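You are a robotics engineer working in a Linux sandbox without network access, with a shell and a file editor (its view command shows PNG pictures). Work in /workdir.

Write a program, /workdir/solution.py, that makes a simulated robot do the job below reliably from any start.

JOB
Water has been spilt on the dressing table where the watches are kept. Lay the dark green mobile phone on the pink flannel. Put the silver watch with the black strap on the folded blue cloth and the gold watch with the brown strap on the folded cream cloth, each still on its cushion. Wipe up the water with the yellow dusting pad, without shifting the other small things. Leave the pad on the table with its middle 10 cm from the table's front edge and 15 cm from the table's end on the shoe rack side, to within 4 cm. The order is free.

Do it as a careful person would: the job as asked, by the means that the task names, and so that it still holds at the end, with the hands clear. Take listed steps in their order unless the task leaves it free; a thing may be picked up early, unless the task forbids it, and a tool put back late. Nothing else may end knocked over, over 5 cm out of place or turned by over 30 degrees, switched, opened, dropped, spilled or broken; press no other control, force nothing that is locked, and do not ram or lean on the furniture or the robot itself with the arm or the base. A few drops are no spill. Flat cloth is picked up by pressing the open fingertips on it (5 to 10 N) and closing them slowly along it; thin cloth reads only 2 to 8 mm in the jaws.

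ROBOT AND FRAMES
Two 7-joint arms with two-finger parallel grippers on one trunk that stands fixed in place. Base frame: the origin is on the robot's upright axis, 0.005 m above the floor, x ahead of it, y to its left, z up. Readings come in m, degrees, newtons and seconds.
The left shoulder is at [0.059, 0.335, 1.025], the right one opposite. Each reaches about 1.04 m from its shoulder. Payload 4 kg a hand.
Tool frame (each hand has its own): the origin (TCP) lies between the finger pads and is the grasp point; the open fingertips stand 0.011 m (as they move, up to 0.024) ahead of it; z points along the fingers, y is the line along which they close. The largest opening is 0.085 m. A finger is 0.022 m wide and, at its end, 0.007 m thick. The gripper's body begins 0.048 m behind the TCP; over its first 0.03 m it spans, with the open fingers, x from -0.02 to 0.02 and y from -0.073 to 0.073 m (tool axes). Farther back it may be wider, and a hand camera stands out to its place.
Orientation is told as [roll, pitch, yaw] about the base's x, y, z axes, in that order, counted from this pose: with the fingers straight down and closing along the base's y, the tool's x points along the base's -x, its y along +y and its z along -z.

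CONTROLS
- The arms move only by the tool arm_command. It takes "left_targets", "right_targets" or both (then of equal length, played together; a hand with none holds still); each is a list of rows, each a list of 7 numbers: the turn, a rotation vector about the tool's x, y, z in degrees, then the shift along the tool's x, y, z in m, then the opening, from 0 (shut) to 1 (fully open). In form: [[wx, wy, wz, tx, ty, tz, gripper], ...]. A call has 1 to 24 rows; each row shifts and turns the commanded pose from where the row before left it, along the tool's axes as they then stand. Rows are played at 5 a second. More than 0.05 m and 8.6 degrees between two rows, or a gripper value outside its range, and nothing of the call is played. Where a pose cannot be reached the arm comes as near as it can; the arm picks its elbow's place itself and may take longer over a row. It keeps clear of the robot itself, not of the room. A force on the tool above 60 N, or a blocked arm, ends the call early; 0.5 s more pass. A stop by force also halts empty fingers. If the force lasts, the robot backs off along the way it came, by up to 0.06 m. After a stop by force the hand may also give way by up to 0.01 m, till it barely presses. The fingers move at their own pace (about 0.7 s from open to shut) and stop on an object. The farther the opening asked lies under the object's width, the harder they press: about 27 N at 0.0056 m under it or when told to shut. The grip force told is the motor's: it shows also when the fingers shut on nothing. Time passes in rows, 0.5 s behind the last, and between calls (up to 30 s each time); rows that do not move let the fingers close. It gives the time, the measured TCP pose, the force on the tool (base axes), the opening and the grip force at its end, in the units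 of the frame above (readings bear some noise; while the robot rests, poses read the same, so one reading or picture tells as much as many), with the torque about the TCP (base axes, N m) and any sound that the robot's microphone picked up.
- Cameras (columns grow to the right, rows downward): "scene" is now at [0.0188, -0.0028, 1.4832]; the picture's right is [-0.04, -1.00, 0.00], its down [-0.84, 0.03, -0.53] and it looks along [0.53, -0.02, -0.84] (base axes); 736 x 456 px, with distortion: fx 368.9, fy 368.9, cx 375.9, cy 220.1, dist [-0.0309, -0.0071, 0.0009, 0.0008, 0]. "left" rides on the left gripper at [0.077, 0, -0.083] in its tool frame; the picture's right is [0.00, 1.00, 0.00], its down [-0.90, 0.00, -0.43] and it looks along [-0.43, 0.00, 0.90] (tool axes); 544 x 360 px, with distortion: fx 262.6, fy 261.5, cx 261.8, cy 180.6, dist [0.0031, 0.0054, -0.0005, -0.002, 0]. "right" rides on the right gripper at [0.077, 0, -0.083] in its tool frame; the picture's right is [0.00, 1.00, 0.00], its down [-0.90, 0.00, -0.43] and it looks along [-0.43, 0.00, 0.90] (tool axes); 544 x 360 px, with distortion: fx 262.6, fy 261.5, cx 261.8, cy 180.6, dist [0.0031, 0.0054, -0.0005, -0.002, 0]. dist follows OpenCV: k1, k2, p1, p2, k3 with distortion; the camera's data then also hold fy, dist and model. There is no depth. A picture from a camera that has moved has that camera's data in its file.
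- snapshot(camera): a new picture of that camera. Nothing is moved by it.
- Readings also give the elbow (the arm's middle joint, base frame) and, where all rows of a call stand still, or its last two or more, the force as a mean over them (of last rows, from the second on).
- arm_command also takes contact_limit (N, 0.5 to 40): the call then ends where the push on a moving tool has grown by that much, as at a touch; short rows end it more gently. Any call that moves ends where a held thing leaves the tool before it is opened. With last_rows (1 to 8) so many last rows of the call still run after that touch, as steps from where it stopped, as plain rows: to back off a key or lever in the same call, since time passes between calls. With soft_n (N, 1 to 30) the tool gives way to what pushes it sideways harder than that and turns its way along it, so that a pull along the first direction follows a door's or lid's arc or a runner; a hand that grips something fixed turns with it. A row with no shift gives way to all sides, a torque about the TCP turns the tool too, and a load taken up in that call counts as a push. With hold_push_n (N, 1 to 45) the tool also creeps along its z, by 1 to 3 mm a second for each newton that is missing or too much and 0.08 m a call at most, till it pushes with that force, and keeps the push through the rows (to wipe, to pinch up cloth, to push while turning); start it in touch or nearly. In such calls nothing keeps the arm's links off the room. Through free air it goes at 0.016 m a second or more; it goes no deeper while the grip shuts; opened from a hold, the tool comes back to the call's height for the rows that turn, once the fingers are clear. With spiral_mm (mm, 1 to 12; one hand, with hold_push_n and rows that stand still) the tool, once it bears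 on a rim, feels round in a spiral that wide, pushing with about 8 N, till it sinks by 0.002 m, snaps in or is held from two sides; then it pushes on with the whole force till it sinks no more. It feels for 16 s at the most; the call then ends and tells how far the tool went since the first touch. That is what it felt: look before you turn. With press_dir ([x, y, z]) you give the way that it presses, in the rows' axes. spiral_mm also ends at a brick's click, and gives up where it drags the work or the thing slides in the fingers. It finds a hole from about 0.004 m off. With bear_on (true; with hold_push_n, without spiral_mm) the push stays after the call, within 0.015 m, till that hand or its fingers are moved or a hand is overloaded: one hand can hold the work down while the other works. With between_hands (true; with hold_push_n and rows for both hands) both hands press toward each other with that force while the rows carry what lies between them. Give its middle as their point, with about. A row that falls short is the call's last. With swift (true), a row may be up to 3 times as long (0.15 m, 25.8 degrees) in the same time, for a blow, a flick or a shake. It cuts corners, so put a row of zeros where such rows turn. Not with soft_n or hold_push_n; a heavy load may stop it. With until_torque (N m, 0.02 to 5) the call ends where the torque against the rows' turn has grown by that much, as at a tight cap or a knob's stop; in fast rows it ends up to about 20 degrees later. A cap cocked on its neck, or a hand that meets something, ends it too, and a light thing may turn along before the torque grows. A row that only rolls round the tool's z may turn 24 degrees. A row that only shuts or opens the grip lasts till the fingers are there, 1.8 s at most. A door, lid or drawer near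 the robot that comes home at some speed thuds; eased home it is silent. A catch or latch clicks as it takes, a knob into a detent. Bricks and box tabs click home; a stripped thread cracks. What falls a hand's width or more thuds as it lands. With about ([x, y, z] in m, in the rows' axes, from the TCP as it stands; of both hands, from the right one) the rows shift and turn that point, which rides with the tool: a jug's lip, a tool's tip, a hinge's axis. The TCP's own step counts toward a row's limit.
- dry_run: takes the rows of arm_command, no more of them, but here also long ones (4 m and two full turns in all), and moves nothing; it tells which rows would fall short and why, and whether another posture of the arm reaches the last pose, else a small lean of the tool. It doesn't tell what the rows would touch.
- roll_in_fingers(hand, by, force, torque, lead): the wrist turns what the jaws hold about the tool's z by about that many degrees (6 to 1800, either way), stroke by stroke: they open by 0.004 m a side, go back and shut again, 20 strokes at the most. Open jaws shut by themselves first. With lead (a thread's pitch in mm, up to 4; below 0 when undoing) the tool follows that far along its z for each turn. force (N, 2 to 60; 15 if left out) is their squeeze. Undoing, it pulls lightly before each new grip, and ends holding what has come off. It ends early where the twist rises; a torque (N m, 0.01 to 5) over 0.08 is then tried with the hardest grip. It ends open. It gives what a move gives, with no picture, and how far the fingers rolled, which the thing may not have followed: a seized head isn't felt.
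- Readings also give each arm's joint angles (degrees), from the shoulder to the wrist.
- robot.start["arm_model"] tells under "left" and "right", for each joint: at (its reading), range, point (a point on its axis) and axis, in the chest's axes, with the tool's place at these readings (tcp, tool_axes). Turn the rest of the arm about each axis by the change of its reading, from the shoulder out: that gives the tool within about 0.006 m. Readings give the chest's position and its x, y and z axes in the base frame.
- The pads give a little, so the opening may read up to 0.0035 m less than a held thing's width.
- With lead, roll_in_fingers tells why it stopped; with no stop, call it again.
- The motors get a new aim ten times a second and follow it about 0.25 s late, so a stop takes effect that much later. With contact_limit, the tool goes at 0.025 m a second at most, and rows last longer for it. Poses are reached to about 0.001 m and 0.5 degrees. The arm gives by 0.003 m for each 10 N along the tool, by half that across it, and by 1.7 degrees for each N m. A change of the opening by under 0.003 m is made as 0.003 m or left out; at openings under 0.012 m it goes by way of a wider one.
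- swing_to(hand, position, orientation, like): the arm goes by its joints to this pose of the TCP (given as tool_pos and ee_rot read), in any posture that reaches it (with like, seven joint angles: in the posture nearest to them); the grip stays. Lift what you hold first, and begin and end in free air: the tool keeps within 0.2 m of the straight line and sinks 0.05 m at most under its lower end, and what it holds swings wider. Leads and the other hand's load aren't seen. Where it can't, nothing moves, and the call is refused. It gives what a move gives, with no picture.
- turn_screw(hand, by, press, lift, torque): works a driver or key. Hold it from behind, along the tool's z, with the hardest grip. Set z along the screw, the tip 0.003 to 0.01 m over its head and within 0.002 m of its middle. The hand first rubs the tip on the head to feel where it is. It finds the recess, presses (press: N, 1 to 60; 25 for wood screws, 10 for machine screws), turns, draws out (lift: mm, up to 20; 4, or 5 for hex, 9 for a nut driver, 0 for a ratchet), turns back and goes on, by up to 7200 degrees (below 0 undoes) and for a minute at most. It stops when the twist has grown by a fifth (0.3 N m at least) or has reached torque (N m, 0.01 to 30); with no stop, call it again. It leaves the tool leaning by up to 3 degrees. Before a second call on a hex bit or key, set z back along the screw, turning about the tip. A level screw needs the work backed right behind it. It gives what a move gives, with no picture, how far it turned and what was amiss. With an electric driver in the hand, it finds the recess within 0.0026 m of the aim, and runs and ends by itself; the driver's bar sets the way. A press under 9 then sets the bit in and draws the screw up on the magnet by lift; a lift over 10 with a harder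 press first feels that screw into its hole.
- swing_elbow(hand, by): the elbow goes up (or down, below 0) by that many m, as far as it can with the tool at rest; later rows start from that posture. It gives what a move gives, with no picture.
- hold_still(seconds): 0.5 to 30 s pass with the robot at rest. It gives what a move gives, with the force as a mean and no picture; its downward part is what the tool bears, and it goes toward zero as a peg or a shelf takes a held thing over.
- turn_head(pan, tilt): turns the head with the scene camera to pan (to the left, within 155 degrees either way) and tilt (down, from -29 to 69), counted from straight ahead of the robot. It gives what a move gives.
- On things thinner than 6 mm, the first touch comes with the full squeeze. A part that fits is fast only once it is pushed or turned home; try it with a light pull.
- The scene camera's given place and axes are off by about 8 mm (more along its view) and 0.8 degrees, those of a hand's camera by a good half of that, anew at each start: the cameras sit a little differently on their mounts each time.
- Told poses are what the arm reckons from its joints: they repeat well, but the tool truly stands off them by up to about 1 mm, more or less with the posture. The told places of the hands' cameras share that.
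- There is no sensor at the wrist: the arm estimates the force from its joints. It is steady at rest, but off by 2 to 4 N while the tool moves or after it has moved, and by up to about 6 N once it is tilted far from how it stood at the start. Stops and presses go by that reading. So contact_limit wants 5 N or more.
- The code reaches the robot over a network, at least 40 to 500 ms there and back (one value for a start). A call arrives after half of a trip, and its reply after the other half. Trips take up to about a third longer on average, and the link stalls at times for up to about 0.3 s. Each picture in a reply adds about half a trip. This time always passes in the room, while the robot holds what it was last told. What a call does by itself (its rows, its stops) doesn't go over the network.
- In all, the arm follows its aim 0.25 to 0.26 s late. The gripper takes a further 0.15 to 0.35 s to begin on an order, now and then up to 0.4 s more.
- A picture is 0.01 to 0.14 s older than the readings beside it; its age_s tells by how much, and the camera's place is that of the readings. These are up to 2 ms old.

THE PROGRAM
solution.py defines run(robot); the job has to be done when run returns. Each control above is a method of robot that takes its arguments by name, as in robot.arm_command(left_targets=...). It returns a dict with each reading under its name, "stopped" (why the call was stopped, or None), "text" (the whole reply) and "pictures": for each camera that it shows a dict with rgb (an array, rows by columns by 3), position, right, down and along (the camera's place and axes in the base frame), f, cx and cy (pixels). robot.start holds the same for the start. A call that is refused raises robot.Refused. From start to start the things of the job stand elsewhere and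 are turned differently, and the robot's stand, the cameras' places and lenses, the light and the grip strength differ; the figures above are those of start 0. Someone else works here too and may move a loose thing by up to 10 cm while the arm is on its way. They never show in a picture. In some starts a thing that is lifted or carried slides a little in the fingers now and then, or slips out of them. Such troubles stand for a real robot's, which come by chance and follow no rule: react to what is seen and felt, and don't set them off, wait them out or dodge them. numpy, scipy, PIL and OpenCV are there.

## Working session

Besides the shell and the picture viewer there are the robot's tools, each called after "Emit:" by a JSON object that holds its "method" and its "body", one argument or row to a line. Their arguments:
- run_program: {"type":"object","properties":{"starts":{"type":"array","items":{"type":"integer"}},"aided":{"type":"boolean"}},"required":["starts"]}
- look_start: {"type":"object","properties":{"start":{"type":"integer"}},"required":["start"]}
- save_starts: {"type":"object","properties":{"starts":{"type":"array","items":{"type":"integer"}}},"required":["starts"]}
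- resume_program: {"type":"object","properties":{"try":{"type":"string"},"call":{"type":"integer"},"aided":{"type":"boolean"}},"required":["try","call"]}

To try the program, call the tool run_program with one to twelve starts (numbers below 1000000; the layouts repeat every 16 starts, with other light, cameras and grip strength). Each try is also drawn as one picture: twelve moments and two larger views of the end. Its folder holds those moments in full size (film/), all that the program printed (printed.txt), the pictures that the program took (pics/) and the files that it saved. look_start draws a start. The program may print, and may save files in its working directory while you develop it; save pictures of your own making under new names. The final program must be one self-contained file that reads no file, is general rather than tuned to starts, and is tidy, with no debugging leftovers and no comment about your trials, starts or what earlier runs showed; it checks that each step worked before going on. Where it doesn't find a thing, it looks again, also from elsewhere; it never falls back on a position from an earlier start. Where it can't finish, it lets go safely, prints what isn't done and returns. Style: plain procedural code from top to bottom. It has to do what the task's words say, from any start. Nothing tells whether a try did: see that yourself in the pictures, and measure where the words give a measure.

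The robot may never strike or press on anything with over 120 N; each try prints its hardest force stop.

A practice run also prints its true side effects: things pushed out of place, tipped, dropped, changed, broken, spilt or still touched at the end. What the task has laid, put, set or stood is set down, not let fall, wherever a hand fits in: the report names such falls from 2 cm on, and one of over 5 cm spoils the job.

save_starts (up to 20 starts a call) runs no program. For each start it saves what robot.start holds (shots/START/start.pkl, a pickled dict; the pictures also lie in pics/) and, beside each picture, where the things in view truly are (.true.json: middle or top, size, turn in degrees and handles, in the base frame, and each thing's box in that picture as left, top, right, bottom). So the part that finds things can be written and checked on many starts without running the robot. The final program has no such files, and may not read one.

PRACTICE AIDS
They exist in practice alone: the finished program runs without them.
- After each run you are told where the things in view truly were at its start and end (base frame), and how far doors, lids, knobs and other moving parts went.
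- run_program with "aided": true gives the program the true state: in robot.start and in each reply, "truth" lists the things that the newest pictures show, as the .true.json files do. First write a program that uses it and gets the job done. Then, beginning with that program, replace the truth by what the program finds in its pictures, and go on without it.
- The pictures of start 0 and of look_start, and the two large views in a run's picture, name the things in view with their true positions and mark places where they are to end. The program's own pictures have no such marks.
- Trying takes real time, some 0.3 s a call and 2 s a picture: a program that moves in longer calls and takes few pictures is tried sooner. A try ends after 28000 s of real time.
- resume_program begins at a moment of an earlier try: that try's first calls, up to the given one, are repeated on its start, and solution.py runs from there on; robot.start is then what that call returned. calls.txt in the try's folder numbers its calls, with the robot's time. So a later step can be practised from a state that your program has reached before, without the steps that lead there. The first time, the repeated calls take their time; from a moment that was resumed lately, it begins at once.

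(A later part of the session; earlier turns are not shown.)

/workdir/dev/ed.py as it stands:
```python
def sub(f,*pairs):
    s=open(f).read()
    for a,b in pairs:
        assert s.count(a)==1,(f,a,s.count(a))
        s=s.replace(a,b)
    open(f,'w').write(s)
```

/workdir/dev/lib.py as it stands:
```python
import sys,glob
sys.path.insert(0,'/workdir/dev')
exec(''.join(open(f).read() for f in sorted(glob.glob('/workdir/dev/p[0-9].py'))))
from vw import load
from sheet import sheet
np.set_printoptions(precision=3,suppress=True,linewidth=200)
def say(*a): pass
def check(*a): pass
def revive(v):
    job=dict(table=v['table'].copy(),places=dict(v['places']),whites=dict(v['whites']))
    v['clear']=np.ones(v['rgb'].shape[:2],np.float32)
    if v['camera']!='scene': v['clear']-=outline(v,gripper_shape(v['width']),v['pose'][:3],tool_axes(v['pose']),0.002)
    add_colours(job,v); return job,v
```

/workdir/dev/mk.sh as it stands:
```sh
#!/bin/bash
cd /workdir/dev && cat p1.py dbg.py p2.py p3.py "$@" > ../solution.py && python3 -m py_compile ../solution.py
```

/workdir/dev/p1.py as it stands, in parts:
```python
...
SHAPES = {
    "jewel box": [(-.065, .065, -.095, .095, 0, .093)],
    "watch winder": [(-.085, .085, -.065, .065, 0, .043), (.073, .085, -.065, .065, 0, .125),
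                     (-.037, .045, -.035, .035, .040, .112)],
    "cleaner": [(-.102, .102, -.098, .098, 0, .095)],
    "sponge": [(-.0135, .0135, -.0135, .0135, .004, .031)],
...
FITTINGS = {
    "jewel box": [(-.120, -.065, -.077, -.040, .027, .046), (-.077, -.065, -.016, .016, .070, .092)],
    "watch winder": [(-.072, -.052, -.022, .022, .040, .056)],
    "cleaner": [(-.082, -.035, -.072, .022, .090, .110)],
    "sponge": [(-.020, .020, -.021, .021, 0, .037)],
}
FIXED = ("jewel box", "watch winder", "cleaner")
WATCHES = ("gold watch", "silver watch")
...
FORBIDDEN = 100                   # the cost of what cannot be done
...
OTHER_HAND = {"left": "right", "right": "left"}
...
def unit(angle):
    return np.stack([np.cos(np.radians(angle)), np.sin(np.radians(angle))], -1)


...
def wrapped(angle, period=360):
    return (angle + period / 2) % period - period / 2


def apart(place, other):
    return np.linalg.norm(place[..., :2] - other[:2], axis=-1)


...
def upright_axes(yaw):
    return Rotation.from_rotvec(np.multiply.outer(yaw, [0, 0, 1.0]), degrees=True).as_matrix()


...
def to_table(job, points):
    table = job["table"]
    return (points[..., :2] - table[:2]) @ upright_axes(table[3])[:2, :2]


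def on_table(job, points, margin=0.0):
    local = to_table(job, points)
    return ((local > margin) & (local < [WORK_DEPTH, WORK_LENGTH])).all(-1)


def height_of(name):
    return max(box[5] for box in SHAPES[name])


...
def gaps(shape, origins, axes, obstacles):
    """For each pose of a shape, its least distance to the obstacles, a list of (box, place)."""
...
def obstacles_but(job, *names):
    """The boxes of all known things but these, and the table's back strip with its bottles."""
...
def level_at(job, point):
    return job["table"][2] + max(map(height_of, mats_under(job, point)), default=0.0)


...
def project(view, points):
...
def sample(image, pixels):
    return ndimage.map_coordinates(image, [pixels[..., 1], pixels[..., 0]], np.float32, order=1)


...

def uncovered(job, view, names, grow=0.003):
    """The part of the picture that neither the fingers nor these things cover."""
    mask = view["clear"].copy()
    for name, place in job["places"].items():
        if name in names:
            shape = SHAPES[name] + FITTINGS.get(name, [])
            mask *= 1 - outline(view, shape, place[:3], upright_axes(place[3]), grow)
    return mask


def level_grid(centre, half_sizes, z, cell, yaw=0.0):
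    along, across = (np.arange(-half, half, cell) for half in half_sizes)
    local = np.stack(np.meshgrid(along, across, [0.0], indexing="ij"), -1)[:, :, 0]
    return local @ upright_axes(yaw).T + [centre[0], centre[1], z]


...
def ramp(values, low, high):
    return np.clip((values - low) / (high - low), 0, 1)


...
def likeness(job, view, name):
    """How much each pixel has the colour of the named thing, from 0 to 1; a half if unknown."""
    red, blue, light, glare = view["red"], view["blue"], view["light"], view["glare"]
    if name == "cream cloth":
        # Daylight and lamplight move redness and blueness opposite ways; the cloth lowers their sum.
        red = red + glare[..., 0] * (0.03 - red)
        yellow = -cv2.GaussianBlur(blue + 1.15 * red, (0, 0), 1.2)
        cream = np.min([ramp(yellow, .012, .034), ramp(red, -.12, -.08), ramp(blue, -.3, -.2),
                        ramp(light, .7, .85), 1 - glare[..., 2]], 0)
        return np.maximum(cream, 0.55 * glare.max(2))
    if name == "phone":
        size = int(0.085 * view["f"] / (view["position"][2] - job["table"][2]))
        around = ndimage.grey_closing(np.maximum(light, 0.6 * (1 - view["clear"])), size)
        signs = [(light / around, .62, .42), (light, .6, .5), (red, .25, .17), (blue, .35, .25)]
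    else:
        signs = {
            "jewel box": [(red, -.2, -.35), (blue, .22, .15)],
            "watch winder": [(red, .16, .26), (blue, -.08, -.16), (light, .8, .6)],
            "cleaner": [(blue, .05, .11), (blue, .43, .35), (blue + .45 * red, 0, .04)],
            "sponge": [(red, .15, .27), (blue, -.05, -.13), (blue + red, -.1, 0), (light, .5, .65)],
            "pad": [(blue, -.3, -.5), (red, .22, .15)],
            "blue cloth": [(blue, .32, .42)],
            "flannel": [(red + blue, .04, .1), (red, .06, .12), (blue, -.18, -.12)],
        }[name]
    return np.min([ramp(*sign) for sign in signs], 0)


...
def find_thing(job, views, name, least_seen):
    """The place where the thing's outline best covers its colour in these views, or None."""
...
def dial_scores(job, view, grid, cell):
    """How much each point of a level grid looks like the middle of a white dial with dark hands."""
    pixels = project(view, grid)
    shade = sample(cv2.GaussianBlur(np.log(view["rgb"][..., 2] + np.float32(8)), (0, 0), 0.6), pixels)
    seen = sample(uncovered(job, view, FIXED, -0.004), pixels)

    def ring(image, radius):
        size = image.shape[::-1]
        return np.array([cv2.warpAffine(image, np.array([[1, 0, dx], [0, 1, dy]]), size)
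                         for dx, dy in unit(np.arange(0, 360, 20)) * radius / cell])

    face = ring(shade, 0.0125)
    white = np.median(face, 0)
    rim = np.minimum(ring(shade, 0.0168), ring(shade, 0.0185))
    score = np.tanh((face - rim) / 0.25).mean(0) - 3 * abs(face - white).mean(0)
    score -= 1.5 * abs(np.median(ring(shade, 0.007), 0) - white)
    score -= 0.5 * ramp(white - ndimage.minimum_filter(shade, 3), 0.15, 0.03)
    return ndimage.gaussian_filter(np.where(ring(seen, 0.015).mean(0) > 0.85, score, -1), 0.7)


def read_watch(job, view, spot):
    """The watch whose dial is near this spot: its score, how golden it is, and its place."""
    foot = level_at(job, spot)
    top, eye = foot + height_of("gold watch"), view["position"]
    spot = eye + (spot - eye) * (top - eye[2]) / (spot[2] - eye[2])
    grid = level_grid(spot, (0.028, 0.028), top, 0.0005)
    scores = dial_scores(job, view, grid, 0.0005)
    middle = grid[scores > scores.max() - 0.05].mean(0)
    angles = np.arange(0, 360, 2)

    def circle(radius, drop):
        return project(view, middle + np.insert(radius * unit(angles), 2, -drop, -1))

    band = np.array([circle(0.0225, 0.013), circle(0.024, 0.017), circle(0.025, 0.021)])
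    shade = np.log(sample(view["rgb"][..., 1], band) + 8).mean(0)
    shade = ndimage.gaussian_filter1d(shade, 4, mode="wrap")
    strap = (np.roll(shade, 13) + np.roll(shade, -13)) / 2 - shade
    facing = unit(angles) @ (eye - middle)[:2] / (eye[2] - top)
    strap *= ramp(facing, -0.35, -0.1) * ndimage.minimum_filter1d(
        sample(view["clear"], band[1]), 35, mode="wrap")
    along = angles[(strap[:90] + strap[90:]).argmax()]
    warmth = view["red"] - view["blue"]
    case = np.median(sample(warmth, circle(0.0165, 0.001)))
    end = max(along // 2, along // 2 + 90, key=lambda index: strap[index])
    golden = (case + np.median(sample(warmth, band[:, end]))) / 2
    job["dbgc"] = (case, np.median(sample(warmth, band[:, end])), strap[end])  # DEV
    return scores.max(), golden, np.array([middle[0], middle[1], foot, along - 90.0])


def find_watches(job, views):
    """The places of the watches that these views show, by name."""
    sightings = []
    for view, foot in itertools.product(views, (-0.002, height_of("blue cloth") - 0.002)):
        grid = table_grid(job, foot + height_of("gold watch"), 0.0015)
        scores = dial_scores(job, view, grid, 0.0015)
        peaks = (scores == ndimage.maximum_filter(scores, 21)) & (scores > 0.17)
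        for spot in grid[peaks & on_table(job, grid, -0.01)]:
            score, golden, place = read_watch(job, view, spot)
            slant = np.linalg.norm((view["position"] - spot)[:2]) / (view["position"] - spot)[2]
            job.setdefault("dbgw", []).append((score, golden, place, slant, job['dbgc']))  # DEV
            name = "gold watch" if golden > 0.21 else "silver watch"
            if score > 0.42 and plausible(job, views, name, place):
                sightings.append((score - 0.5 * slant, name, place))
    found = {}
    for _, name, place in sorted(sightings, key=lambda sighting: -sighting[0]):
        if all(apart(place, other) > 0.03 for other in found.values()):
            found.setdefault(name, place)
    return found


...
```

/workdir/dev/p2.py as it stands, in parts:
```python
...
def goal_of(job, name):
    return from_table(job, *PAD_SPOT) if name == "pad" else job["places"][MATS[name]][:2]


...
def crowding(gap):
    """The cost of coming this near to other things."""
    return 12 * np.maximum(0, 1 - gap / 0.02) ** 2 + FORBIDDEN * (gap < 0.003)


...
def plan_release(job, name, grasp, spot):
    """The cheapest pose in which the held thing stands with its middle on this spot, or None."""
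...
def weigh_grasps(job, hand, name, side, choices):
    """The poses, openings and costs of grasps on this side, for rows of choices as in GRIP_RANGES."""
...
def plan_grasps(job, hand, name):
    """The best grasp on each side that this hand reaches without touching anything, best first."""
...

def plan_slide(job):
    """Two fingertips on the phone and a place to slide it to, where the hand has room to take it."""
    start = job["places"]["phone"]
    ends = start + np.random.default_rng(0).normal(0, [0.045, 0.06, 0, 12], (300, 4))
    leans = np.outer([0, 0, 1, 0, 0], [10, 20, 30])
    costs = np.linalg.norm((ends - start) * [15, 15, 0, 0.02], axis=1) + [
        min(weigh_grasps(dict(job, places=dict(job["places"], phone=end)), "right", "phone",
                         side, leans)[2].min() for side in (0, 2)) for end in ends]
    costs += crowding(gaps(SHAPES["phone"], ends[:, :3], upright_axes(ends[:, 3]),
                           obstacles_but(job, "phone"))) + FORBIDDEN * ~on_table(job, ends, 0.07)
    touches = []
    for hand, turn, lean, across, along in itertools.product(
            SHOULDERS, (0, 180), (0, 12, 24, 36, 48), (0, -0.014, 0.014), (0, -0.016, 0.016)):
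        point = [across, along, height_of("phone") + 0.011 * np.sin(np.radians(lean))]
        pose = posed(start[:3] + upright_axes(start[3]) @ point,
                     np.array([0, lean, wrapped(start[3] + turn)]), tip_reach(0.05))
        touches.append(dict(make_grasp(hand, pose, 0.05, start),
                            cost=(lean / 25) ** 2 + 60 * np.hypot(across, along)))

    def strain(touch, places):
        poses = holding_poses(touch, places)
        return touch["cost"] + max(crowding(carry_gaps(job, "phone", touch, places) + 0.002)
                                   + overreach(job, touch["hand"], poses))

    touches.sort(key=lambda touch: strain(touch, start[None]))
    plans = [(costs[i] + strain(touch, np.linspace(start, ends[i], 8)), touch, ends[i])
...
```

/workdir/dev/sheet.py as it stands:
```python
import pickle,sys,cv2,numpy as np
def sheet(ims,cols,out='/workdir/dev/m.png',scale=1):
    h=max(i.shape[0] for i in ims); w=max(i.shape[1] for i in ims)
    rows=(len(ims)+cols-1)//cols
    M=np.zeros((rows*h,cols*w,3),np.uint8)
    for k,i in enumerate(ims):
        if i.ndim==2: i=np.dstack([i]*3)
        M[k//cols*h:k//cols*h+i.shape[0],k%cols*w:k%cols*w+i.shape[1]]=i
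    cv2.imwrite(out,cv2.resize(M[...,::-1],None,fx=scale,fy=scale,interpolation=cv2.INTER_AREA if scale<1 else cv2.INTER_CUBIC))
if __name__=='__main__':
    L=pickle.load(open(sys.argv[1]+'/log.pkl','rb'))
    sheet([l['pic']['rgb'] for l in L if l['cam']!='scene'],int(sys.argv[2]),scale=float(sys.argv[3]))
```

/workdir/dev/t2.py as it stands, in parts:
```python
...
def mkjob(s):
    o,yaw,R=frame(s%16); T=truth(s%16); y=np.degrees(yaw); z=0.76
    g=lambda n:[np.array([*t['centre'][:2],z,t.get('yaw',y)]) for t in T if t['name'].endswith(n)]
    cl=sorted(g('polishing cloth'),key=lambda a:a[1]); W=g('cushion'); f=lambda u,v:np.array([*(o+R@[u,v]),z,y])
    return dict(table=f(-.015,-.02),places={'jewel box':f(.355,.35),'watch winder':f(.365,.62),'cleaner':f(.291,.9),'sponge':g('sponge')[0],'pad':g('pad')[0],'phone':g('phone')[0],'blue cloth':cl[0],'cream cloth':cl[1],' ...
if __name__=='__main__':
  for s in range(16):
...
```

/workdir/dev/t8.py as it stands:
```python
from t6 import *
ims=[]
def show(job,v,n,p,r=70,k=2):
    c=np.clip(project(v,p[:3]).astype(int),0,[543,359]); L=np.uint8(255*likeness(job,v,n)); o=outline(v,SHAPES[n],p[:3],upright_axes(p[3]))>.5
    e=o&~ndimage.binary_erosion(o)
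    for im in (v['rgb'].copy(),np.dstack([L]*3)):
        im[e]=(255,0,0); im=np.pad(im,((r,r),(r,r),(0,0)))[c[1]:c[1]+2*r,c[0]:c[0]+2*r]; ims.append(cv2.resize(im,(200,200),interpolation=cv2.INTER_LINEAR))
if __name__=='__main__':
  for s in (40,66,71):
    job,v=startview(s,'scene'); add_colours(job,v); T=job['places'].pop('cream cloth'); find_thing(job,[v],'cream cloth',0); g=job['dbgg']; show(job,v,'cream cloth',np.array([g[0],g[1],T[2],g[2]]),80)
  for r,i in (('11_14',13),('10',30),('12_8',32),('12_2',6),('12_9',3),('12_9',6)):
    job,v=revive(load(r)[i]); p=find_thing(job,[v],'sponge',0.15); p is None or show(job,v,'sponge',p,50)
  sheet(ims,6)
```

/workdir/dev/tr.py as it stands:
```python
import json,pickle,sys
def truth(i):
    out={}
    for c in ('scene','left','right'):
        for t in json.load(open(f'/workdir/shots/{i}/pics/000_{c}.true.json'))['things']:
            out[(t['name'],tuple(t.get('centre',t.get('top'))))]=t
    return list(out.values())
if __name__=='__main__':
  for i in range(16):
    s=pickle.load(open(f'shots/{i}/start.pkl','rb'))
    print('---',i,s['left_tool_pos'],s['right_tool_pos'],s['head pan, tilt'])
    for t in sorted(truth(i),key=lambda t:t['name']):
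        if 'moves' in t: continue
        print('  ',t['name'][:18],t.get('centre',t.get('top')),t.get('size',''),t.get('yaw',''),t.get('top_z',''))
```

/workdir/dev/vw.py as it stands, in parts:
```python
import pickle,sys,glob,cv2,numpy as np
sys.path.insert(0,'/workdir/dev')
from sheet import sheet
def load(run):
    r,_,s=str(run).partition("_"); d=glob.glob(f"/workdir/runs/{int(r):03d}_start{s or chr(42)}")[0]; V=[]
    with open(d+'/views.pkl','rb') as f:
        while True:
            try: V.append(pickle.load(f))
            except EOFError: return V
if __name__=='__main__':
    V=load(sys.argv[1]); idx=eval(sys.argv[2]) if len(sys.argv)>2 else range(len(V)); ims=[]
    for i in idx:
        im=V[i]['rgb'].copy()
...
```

View /workdir/dev/m.png

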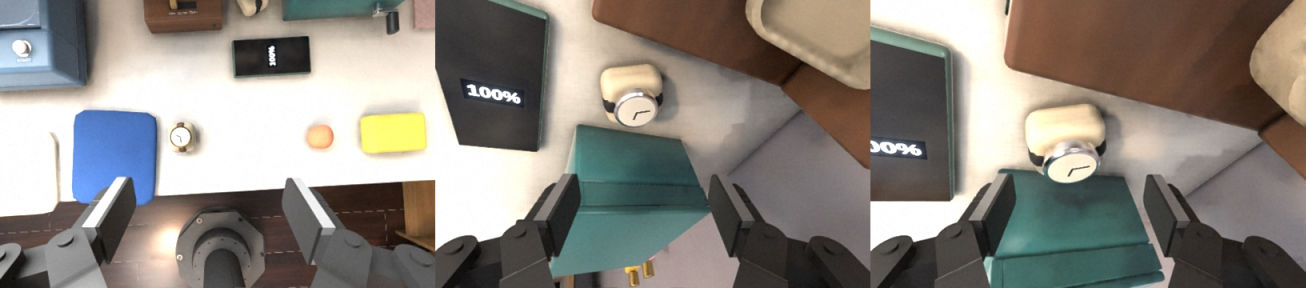

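```bash
cd /workdir/dev && python3 - <<'E'
from ed import sub
sub('p1.py',
('''def uncovered(job, view, names, grow=0.003):
    """The part of the picture that neither the fingers nor these things cover."""''','''def uncovered(job, view, names, grow=0.003, level=0.0):
    """The part of the picture where neither the fingers nor these things cover what is that high."""'''),
('''            shape = SHAPES[name] + FITTINGS.get(name, [])
            mask *=''','''            shape = [(*box[:4], max(box[4], level), box[5])
                     for box in SHAPES[name] + FITTINGS.get(name, []) if box[5] > level]
            mask *='''),
('uncovered(job, view, FIXED, -0.004)','uncovered(job, view, FIXED, -0.004, height_of("gold watch"))'))
E
cat > t11.py <<'E'
# dial sightings on stored runs
from lib import *
import pickle
R=[];C=[]
for r in sys.argv[1].split(','):
    V=load(r)[:30]; ident={}
    for i,v in enumerate(V):
        if v['camera']=='scene': continue
        if i<7: v['table']=V[7]['table']; v['places']={k:p for k,p in V[7]['places'].items() if k not in WATCHES}
        job,v=revive(v); find_watches(job,[v])
        T=[t for t in v['truth'] or [] if t['name'].endswith('cushion')]
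        for s,g,p,sl,(ca,st,ss) in job.get('dbgw',[])[:]:
            if s<.3: continue
            d=min([apart(p,np.array(t['centre'])) for t in T]+[1])
            c=project(v,p[:3]+[0,0,.035]).astype(int); k=int(9/np.linalg.norm(v['position']-p[:3]))
            R.append((r,i,v['camera'][0],s,g,sl,ca,st,ss,d)); C.append(cv2.resize(np.pad(v['rgb'],((k,k),(k,k),(0,0)))[c[1]:c[1]+2*k,c[0]:c[0]+2*k],(100,100)))
pickle.dump((R,C),open(sys.argv[2],'wb'))
E
(python3 t11.py 15_9,15_2,15_3,15_15,10 /tmp/a.pkl & python3 t11.py 15_52,15_71,11_1,12_14,12_8 /tmp/b.pkl; wait); cat > t12.py <<'E'
from lib import *
import pickle
R=[];C=[]
for f in sys.argv[1:]: r,c=pickle.load(open(f,'rb')); R+=r; C+=c
print('ghosts',[(r[0],r[1],round(float(r[3]),2),round(r[9],3)) for r in R if r[9]>.008])
seen=set(); K=[]
for k,r in enumerate(R):
    key=(r[0],r[1],round(r[4]*4))
    if r[3]>.42 and key not in seen: seen.add(key); K.append(k)
g=np.array([R[k][4] for k in K]); print(np.histogram(g,np.arange(-.3,.9,.05))[0])
K=sorted(sorted(K,key=lambda k:abs(R[k][4]-.16))[:24],key=lambda k:R[k][4]); ims=[]
for k in K:
    r=R[k]; im=np.pad(C[k],((26,0),(0,0),(0,0))); cv2.putText(im,f'{r[0]} {r[1]}{r[2]}',(0,10),0,.38,(255,255,0),1); cv2.putText(im,'%.2f %.2f %.2f'%(r[4],r[6],r[7]),(0,22),0,.36,(255,255,255),1); ims.append(im)
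sheet(ims,12)
E
python3 t12.py /tmp/a.pkl /tmp/b.pkl
```

```text
ghosts [('15_9', 19, 0.8, np.float64(0.015)), ('15_9', 19, 0.8, np.float64(0.015)), ('15_9', 20, 0.37, np.float64(0.144)), ('15_9', 20, 0.36, np.float64(0.144)), ('15_3', 17, 0.44, np.float64(0.017)), ('15_3', 22, 0.64, np.float64(0.008)), ('15_3', 22, 0.63, np.float64(0.008)), ('15_15', 10, 0.42, np.float64(0.016)), ('15_15', 15, 0.69, np.float64(0.01)), ('10', 26, 0.7, np.float64(0.009)), ('10', 26, 0.69, np.float64(0.009)), ('15_52', 10, 0.4, np.float64(0.021)), ('15_52', 16, 0.31, np.float64(0.065)), ('15_71', 10, 0.7, np.float64(0.01)), ('15_71', 10, 0.7, np.float64(0.01)), ('11_1', 6, 0.32, np.float64(0.16)), ('11_1', 10, 0.39, np.float64(0.016)), ('11_1', 10, 0.39, np.float64(0.016)), ('11_1', 19, 0.31, np.float64(0.016)), ('12_8', 10, 0.31, np.float64(0.173)), ('12_8', 10, 0.66, np.float64(0.013))]
[ 0  0  1  8 24 41 19 10  2  6  7  4 13 11 25 22 13  7  2  0  0  0  0]
```

View /workdir/dev/m.png

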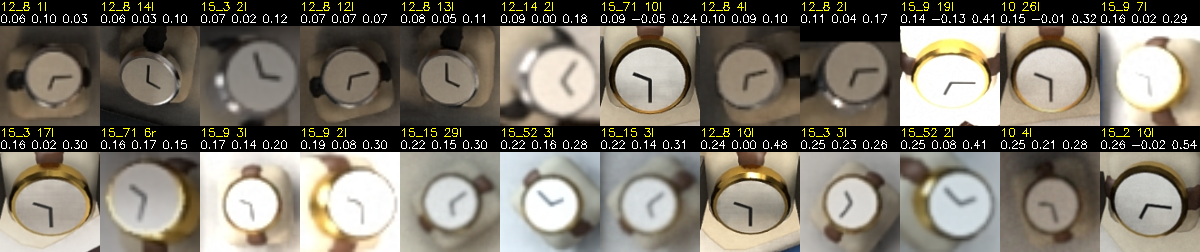

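```bash
cd /workdir/dev && cat > t13.py <<'E'
from lib import *
import pickle
R=[]
for r in sys.argv[1].split(','):
    V=load(r)[:30]
    for i,v in enumerate(V):
        if v['camera']=='scene' or v['width']<.062: continue
        if i<7: v['table']=V[7]['table']; v['places']={k:p for k,p in V[7]['places'].items() if k not in WATCHES}
        job,v=revive(v)
        for t in [t for t in v['truth'] or [] if t['name'].endswith('cushion')]:
            s,g,p=read_watch(job,v,np.array(t['centre'])+[0,0,.02])
            if s<.42 or apart(p,np.array(t['centre']))>.008: continue
            m=p[:3]+[0,0,.039]; A=np.arange(0,360,2)
            cir=lambda rad,d:project(v,m+np.insert(rad*unit(A),2,-d,-1))
            rings=np.array([cir(.009,0),cir(.0155,.0),cir(.0165,.001),cir(.0175,.002),cir(.018,.005),cir(.021,.009),cir(.0225,.013),cir(.024,.017),cir(.025,.021)])
            R.append(dict(r=r,i=i,g=g,c=job['dbgc'],end=job['dbge'],red=sample(v['red'],rings),blue=sample(v['blue'],rings),light=sample(v['light'],rings)))
pickle.dump(R,open(sys.argv[2],'wb'))
E
sed -i 's/strap\[end\])  # DEV/strap[end]); job["dbge"] = end  # DEV/' p1.py
(python3 t13.py 15_9,15_2,15_3,15_15,10 /tmp/a.pkl & python3 t13.py 15_52,15_71,11_1,12_14,12_8 /tmp/b.pkl; wait); cat > t14.py <<'E'
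import pickle,numpy as np,sys
np.set_printoptions(precision=2,suppress=True,linewidth=200)
R=sum([pickle.load(open(f,'rb')) for f in sys.argv[1:]],[]); G=np.array([r['g']>.135 for r in R]); print(len(R),G.sum())
W=lambda r:r['red']-r['blue']; md=np.median
F={'old':lambda r:r['g'],'strapred':lambda r:md(r['red'][6:,r['end']]),'strapred-dial':lambda r:md(r['red'][6:,r['end']])-md(r['red'][0]),
'strap r+b':lambda r:md((r['red']+.4*r['blue'])[6:,r['end']]),
'case-dial':lambda r:md(W(r)[2])-md(W(r)[0]),'case75':lambda r:np.percentile(W(r)[2],75)-md(W(r)[0]),
'casemax':lambda r:md(W(r)[1:4].max(0))-md(W(r)[0]),'case3':lambda r:md(W(r)[3])-md(W(r)[0]),'case3-10':lambda r:np.percentile(W(r)[3],15)-md(W(r)[0]),
'mix':lambda r:md(r['red'][6:,r['end']])-md(r['red'][0])+.5*(md(W(r)[2])-md(W(r)[0])),
'mix3':lambda r:md(r['red'][6:,r['end']])-md(r['red'][0])+.5*(md(W(r)[3])-md(W(r)[0]))}
for n,f in F.items():
    a=np.array([f(r) for r in R]); print(n.ljust(14),np.percentile(a[~G],[50,95,100]),np.percentile(a[G],[0,5,50]))
E
python3 t14.py /tmp/a.pkl /tmp/b.pkl
```

```text
203 105
old            [-0.03  0.07  0.1 ] [0.16 0.23 0.44]
strapred       [-0.01  0.06  0.09] [0.09 0.15 0.27]
strapred-dial  [-0.    0.06  0.1 ] [0.08 0.17 0.28]
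strap r+b      [0.   0.06 0.08] [0.03 0.12 0.2 ]
case-dial      [0.   0.06 0.14] [0.09 0.16 0.44]
case75         [0.04 0.12 0.21] [0.17 0.31 0.57]
casemax        [0.03 0.1  0.18] [0.11 0.21 0.48]
case3          [0.03 0.1  0.18] [0.11 0.21 0.43]
case3-10       [-0.03  0.04  0.08] [0.02 0.03 0.27]
mix            [-0.    0.07  0.11] [0.22 0.29 0.5 ]
mix3           [0.01 0.09 0.13] [0.23 0.31 0.49]
```

```bash
cd /workdir/dev && python3 - <<'E'
from ed import sub
s=open('p1.py').read()
a=s.index('    warmth = view["red"] - view["blue"]'); b=s.index('    return scores.max(), golden')
s=s[:a]+'''    end = max(along // 2, along // 2 + 90, key=lambda index: strap[index])
    golden = sum(np.median(sample(tint, part)) - np.median(sample(tint, circle(0.009, 0)))
                 for tint, part in ((view["red"], band[:, end]),
                                    ((view["red"] - view["blue"]) / 2, circle(0.0165, 0.001))))
'''+s[b:]
s=s.replace("golden > 0.21","golden > 0.165").replace("slant, job['dbgc']))","slant, (0, 0, 0)))")
open('p1.py','w').write(s)
E
cat > t10.py <<'E'
from t8 import *
V=load('15_9')
for i in (3,23,26,29,32):
    job,v=revive(V[i]); W=find_watches(job,[v]); print(i,list(W),[(round(float(s),2),round(float(g),2),(to_table(job,p)*1000).round().tolist(),int(p[3]),round(float(sl),2)) for s,g,p,sl,_ in job.get('dbgw',[])][:1])
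for r in ('15_9','15_52','15_71','11_1','15_3'):
  V=load(r); t=[t for t in V[6]['truth'] if 'sponge' in t['name']][0]; vs=[]
  for i in range(7):
    V[i]['table']=V[7]['table']; job,v=revive(V[i]); vs.append(v); px=project(v,level_grid(t['centre'],(.008,.008),t['centre'][2]+.012,.002))
    if i in (3,6): print(r,i,[int(sample(v['rgb'][...,k],px).mean()) for k in range(3)],np.array([sample(a,px).mean() for a in (v['red'],v['blue'],v['light'],likeness(job,v,'sponge'))]))
  print(find_thing(job,vs,'sponge',.12) is not None,job['dbg'])
E
python3 t10.py
```

```text
3 ['gold watch'] [(0.95, 0.34, [102.0, 646.0], -86, 0.15)]
23 ['silver watch'] [(0.88, -0.02, [344.0, 514.0], -62, 1.49)]
26 ['silver watch'] [(0.83, -0.12, [344.0, 514.0], -60, 1.4)]
29 ['silver watch'] [(0.84, 0.02, [345.0, 514.0], -62, 1.44)]
32 ['silver watch'] [(0.85, -0.08, [344.0, 514.0], -62, 1.43)]
15_9 3 [254, 210, 151] [ 0.125 -0.249  1.001  0.135]
15_9 6 [180, 105, 70] [ 0.455 -0.289  1.032  1.   ]
False (np.float32(0.99997234), np.float32(0.24934298))
15_52 3 [214, 144, 111] [ 0.42  -0.267  1.1    1.   ]
15_52 6 [219, 154, 118] [ 0.415 -0.262  1.024  1.   ]
True (np.float32(1.0), np.float32(0.7656279))
15_71 3 [210, 133, 94] [ 0.397 -0.263  1.192  1.   ]
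15_71 6 [195, 121, 88] [ 0.426 -0.277  1.127  1.   ]
True (np.float32(1.0), np.float32(0.80702114))
11_1 3 [211, 135, 98] [ 0.408 -0.257  1.167  1.   ]
11_1 6 [209, 132, 95] [ 0.403 -0.262  1.097  1.   ]
True (np.float32(1.0), np.float32(0.77648056))
15_3 3 [210, 133, 97] [ 0.403 -0.264  1.225  1.   ]
15_3 6 [220, 145, 109] [ 0.385 -0.252  1.136  1.   ]
True (np.float32(1.0), np.float32(0.8289977))
```

```bash
cd /workdir/dev && python3 - <<'E'
from ed import sub
sub('p1.py',('''    return np.min([ramp(*sign) for sign in signs], 0)
''','''    return np.maximum(np.min([ramp(*sign) for sign in signs], 0), (glare[..., 0] - glare[..., 1]) / 2)
'''))
s=open('p2.py').read()
a=s.index('def plan_slide'); b=s.index('    touches = []')
s=s[:a]+'''def phone_grasp_cost(job, place):
    """What the best plain grasp of the phone would cost if it lay at this place."""
    moved = dict(job, places=dict(job["places"], phone=place))
    leans = np.outer([0, 0, 1, 0, 0], [10, 20, 30])
    return min(weigh_grasps(moved, "right", "phone", side, leans)[2].min() for side in (0, 2))


def plan_slide(job):
    """Two fingertips on the phone and a place to slide it to, where the hand has room to take it."""
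    start = job["places"]["phone"]
    ends = start + np.random.default_rng(0).normal(0, [0.045, 0.06, 0, 6], (300, 4))
    costs = np.linalg.norm((ends - start) * [10, 10, 0, 0.08], axis=1)
    costs += crowding(gaps(SHAPES["phone"], ends[:, :3], upright_axes(ends[:, 3]),
                           obstacles_but(job, "phone"))) + FORBIDDEN * ~on_table(job, ends, 0.07)
    for i in np.flatnonzero(costs < FORBIDDEN):
        lagging = start + 0.6 * (ends[i] - start)
        costs[i] += phone_grasp_cost(job, ends[i]) + min(phone_grasp_cost(job, lagging), 8) / 2
'''+s[b:]
s=s.replace("cost=(lean / 25) ** 2 + 60 * np.hypot(across, along)))","cost=lean / 6 + 60 * np.hypot(across, along)))")
open('p2.py','w').write(s)
E
cat > t15.py <<'E'
# planner Monte Carlo with nudged things
from t2 import *
name=sys.argv[1]; rng=np.random.default_rng(int(sys.argv[2])); N=int(sys.argv[3]); bad=0; costs=[]; slides=0
def nudged(s,n,rng):
    job=mkjob(s); order=['gold watch','silver watch','pad','phone']
    for o in order[:order.index(n)]: g=goal_of(job,o); job['places'][o]=np.array([*g,level_at(job,g),job['table'][3]])
    while True:
        p=job['places'][n]+[*rng.uniform(.03,.1)*unit(rng.uniform(0,360)),0,rng.uniform(-20,20)]
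        if on_table(job,p,.03) and gaps(SHAPES[n],p[None,:3],upright_axes(p[None,3]),obstacles_but(job,n))[0]>.008: job['places'][n]=p; return job
if __name__=='__main__':
  for k in range(N):
    n=WATCHES[k//16%2] if name=='watch' else name; job=nudged(k%16,n,rng); h='left' if n in WATCHES else 'right'; p=job['places'][n]; G=plan_grasps(job,h,n)
    if n=='phone' and (not G or G[0]['cost']>5.5):
        sl=plan_slide(job); slides+=1; print(k%16,(to_table(job,p)*1000).round(),round(wrapped(p[3]-job['table'][3],180)),'slide',sl and (sl[0]['hand'],sl[0]['pose'][4:].round(),((sl[1]-p)*[1000,1000,1,1]).round()))
        if sl: job['places'][n]=sl[1]; G=plan_grasps(job,h,n)
    G=[g for g in G if plan_release(job,n,g,goal_of(job,n)) is not None]
    if not G: bad+=1; print(k%16,n,'NONE',(to_table(job,p)*1000).round(),round(wrapped(p[3]-job['table'][3],180)),'other hand:',len(plan_grasps(job,OTHER_HAND[h],n)))
    else: costs.append(G[0]['cost'])
  print(name,'none',bad,'of',N,'slides',slides,np.percentile(costs,[50,90,100]).round(1))
E
(python3 t15.py watch 0 128 > /tmp/a.txt & (python3 t15.py phone 0 48; python3 t15.py pad 0 48) > /tmp/b.txt; wait); cat /tmp/a.txt /tmp/b.txt
```

```text
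14 gold watch NONE [425. 750.] 51 other hand: 0
14 gold watch NONE [421. 758.] 28 other hand: 0
0 silver watch NONE [386. 509.] -13 other hand: 0
9 silver watch NONE [402. 513.] -70 other hand: 0
watch none 4 of 128 slides 0 [ 0.2  3.6 23.7]
3 [230. 310.] 19 slide ('right', array([ 0., 17.]), array([-105.,  -13.,    0.,   -4.]))
6 [256. 458.] 0 slide ('right', array([12.,  3.]), array([-78.,  36.,   0.,   2.]))
7 [247. 376.] -13 slide ('right', array([  0., -15.]), array([-62., 120.,   0.,  -2.]))
12 [217. 304.] 4 slide ('right', array([0., 4.]), array([-28., -73.,   0.,   2.]))
13 [221. 373.] -24 slide ('right', array([  0., -29.]), array([-13.,  67.,   0.,  -9.]))
2 [202. 301.] -8 slide ('right', array([ 0., -6.]), array([ -6., -46.,   0.,   2.]))
4 [259. 310.] 1 slide ('right', array([ 0., -5.]), array([-132.,    7.,    0.,   -6.]))
6 [218. 568.] 25 slide ('left', array([ 0., 29.]), array([-31., -38.,   0.,   6.]))
8 [332. 514.] -79 slide None
8 phone NONE [332. 514.] -79 other hand: 0
9 [237. 541.] 15 slide ('left', array([12., 19.]), array([-52., -44.,   0.,  -5.]))
11 [257. 395.] -2 slide ('right', array([ 0., -4.]), array([-67.,  83.,   0.,  -2.]))
12 [221. 427.] -15 slide ('right', array([  0., -15.]), array([-14.,  36.,   0.,   0.]))
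13 [214. 329.] -18 slide ('right', array([  0., -23.]), array([-66., -34.,   0.,  -6.]))
15 [127. 354.] -54 slide ('right', array([  0., 130.]), array([ 15., -46.,   0.,  -1.]))
phone none 1 of 48 slides 14 [0.6 2.5 5.3]
pad none 0 of 48 slides 0 [0.4 0.5 3.6]
```

```bash
cd /workdir/dev && ./mk.sh p4.py && python3 t9.py "sponge,pad,flannel" 15_9,15_52,15_71 | grep -v '^ \[\|^\[\['
```

```text
sponge 49 16 [1.891 3.965 6.04 ] full view: [1.686 2.979 6.04 ]
pad 94 21 [ 1.76   4.131 21.561] full view: [1.039 3.484 5.764]
flannel 94 16 [ 3.193  9.852 12.935] full view: [2.645 2.847 2.898]
```

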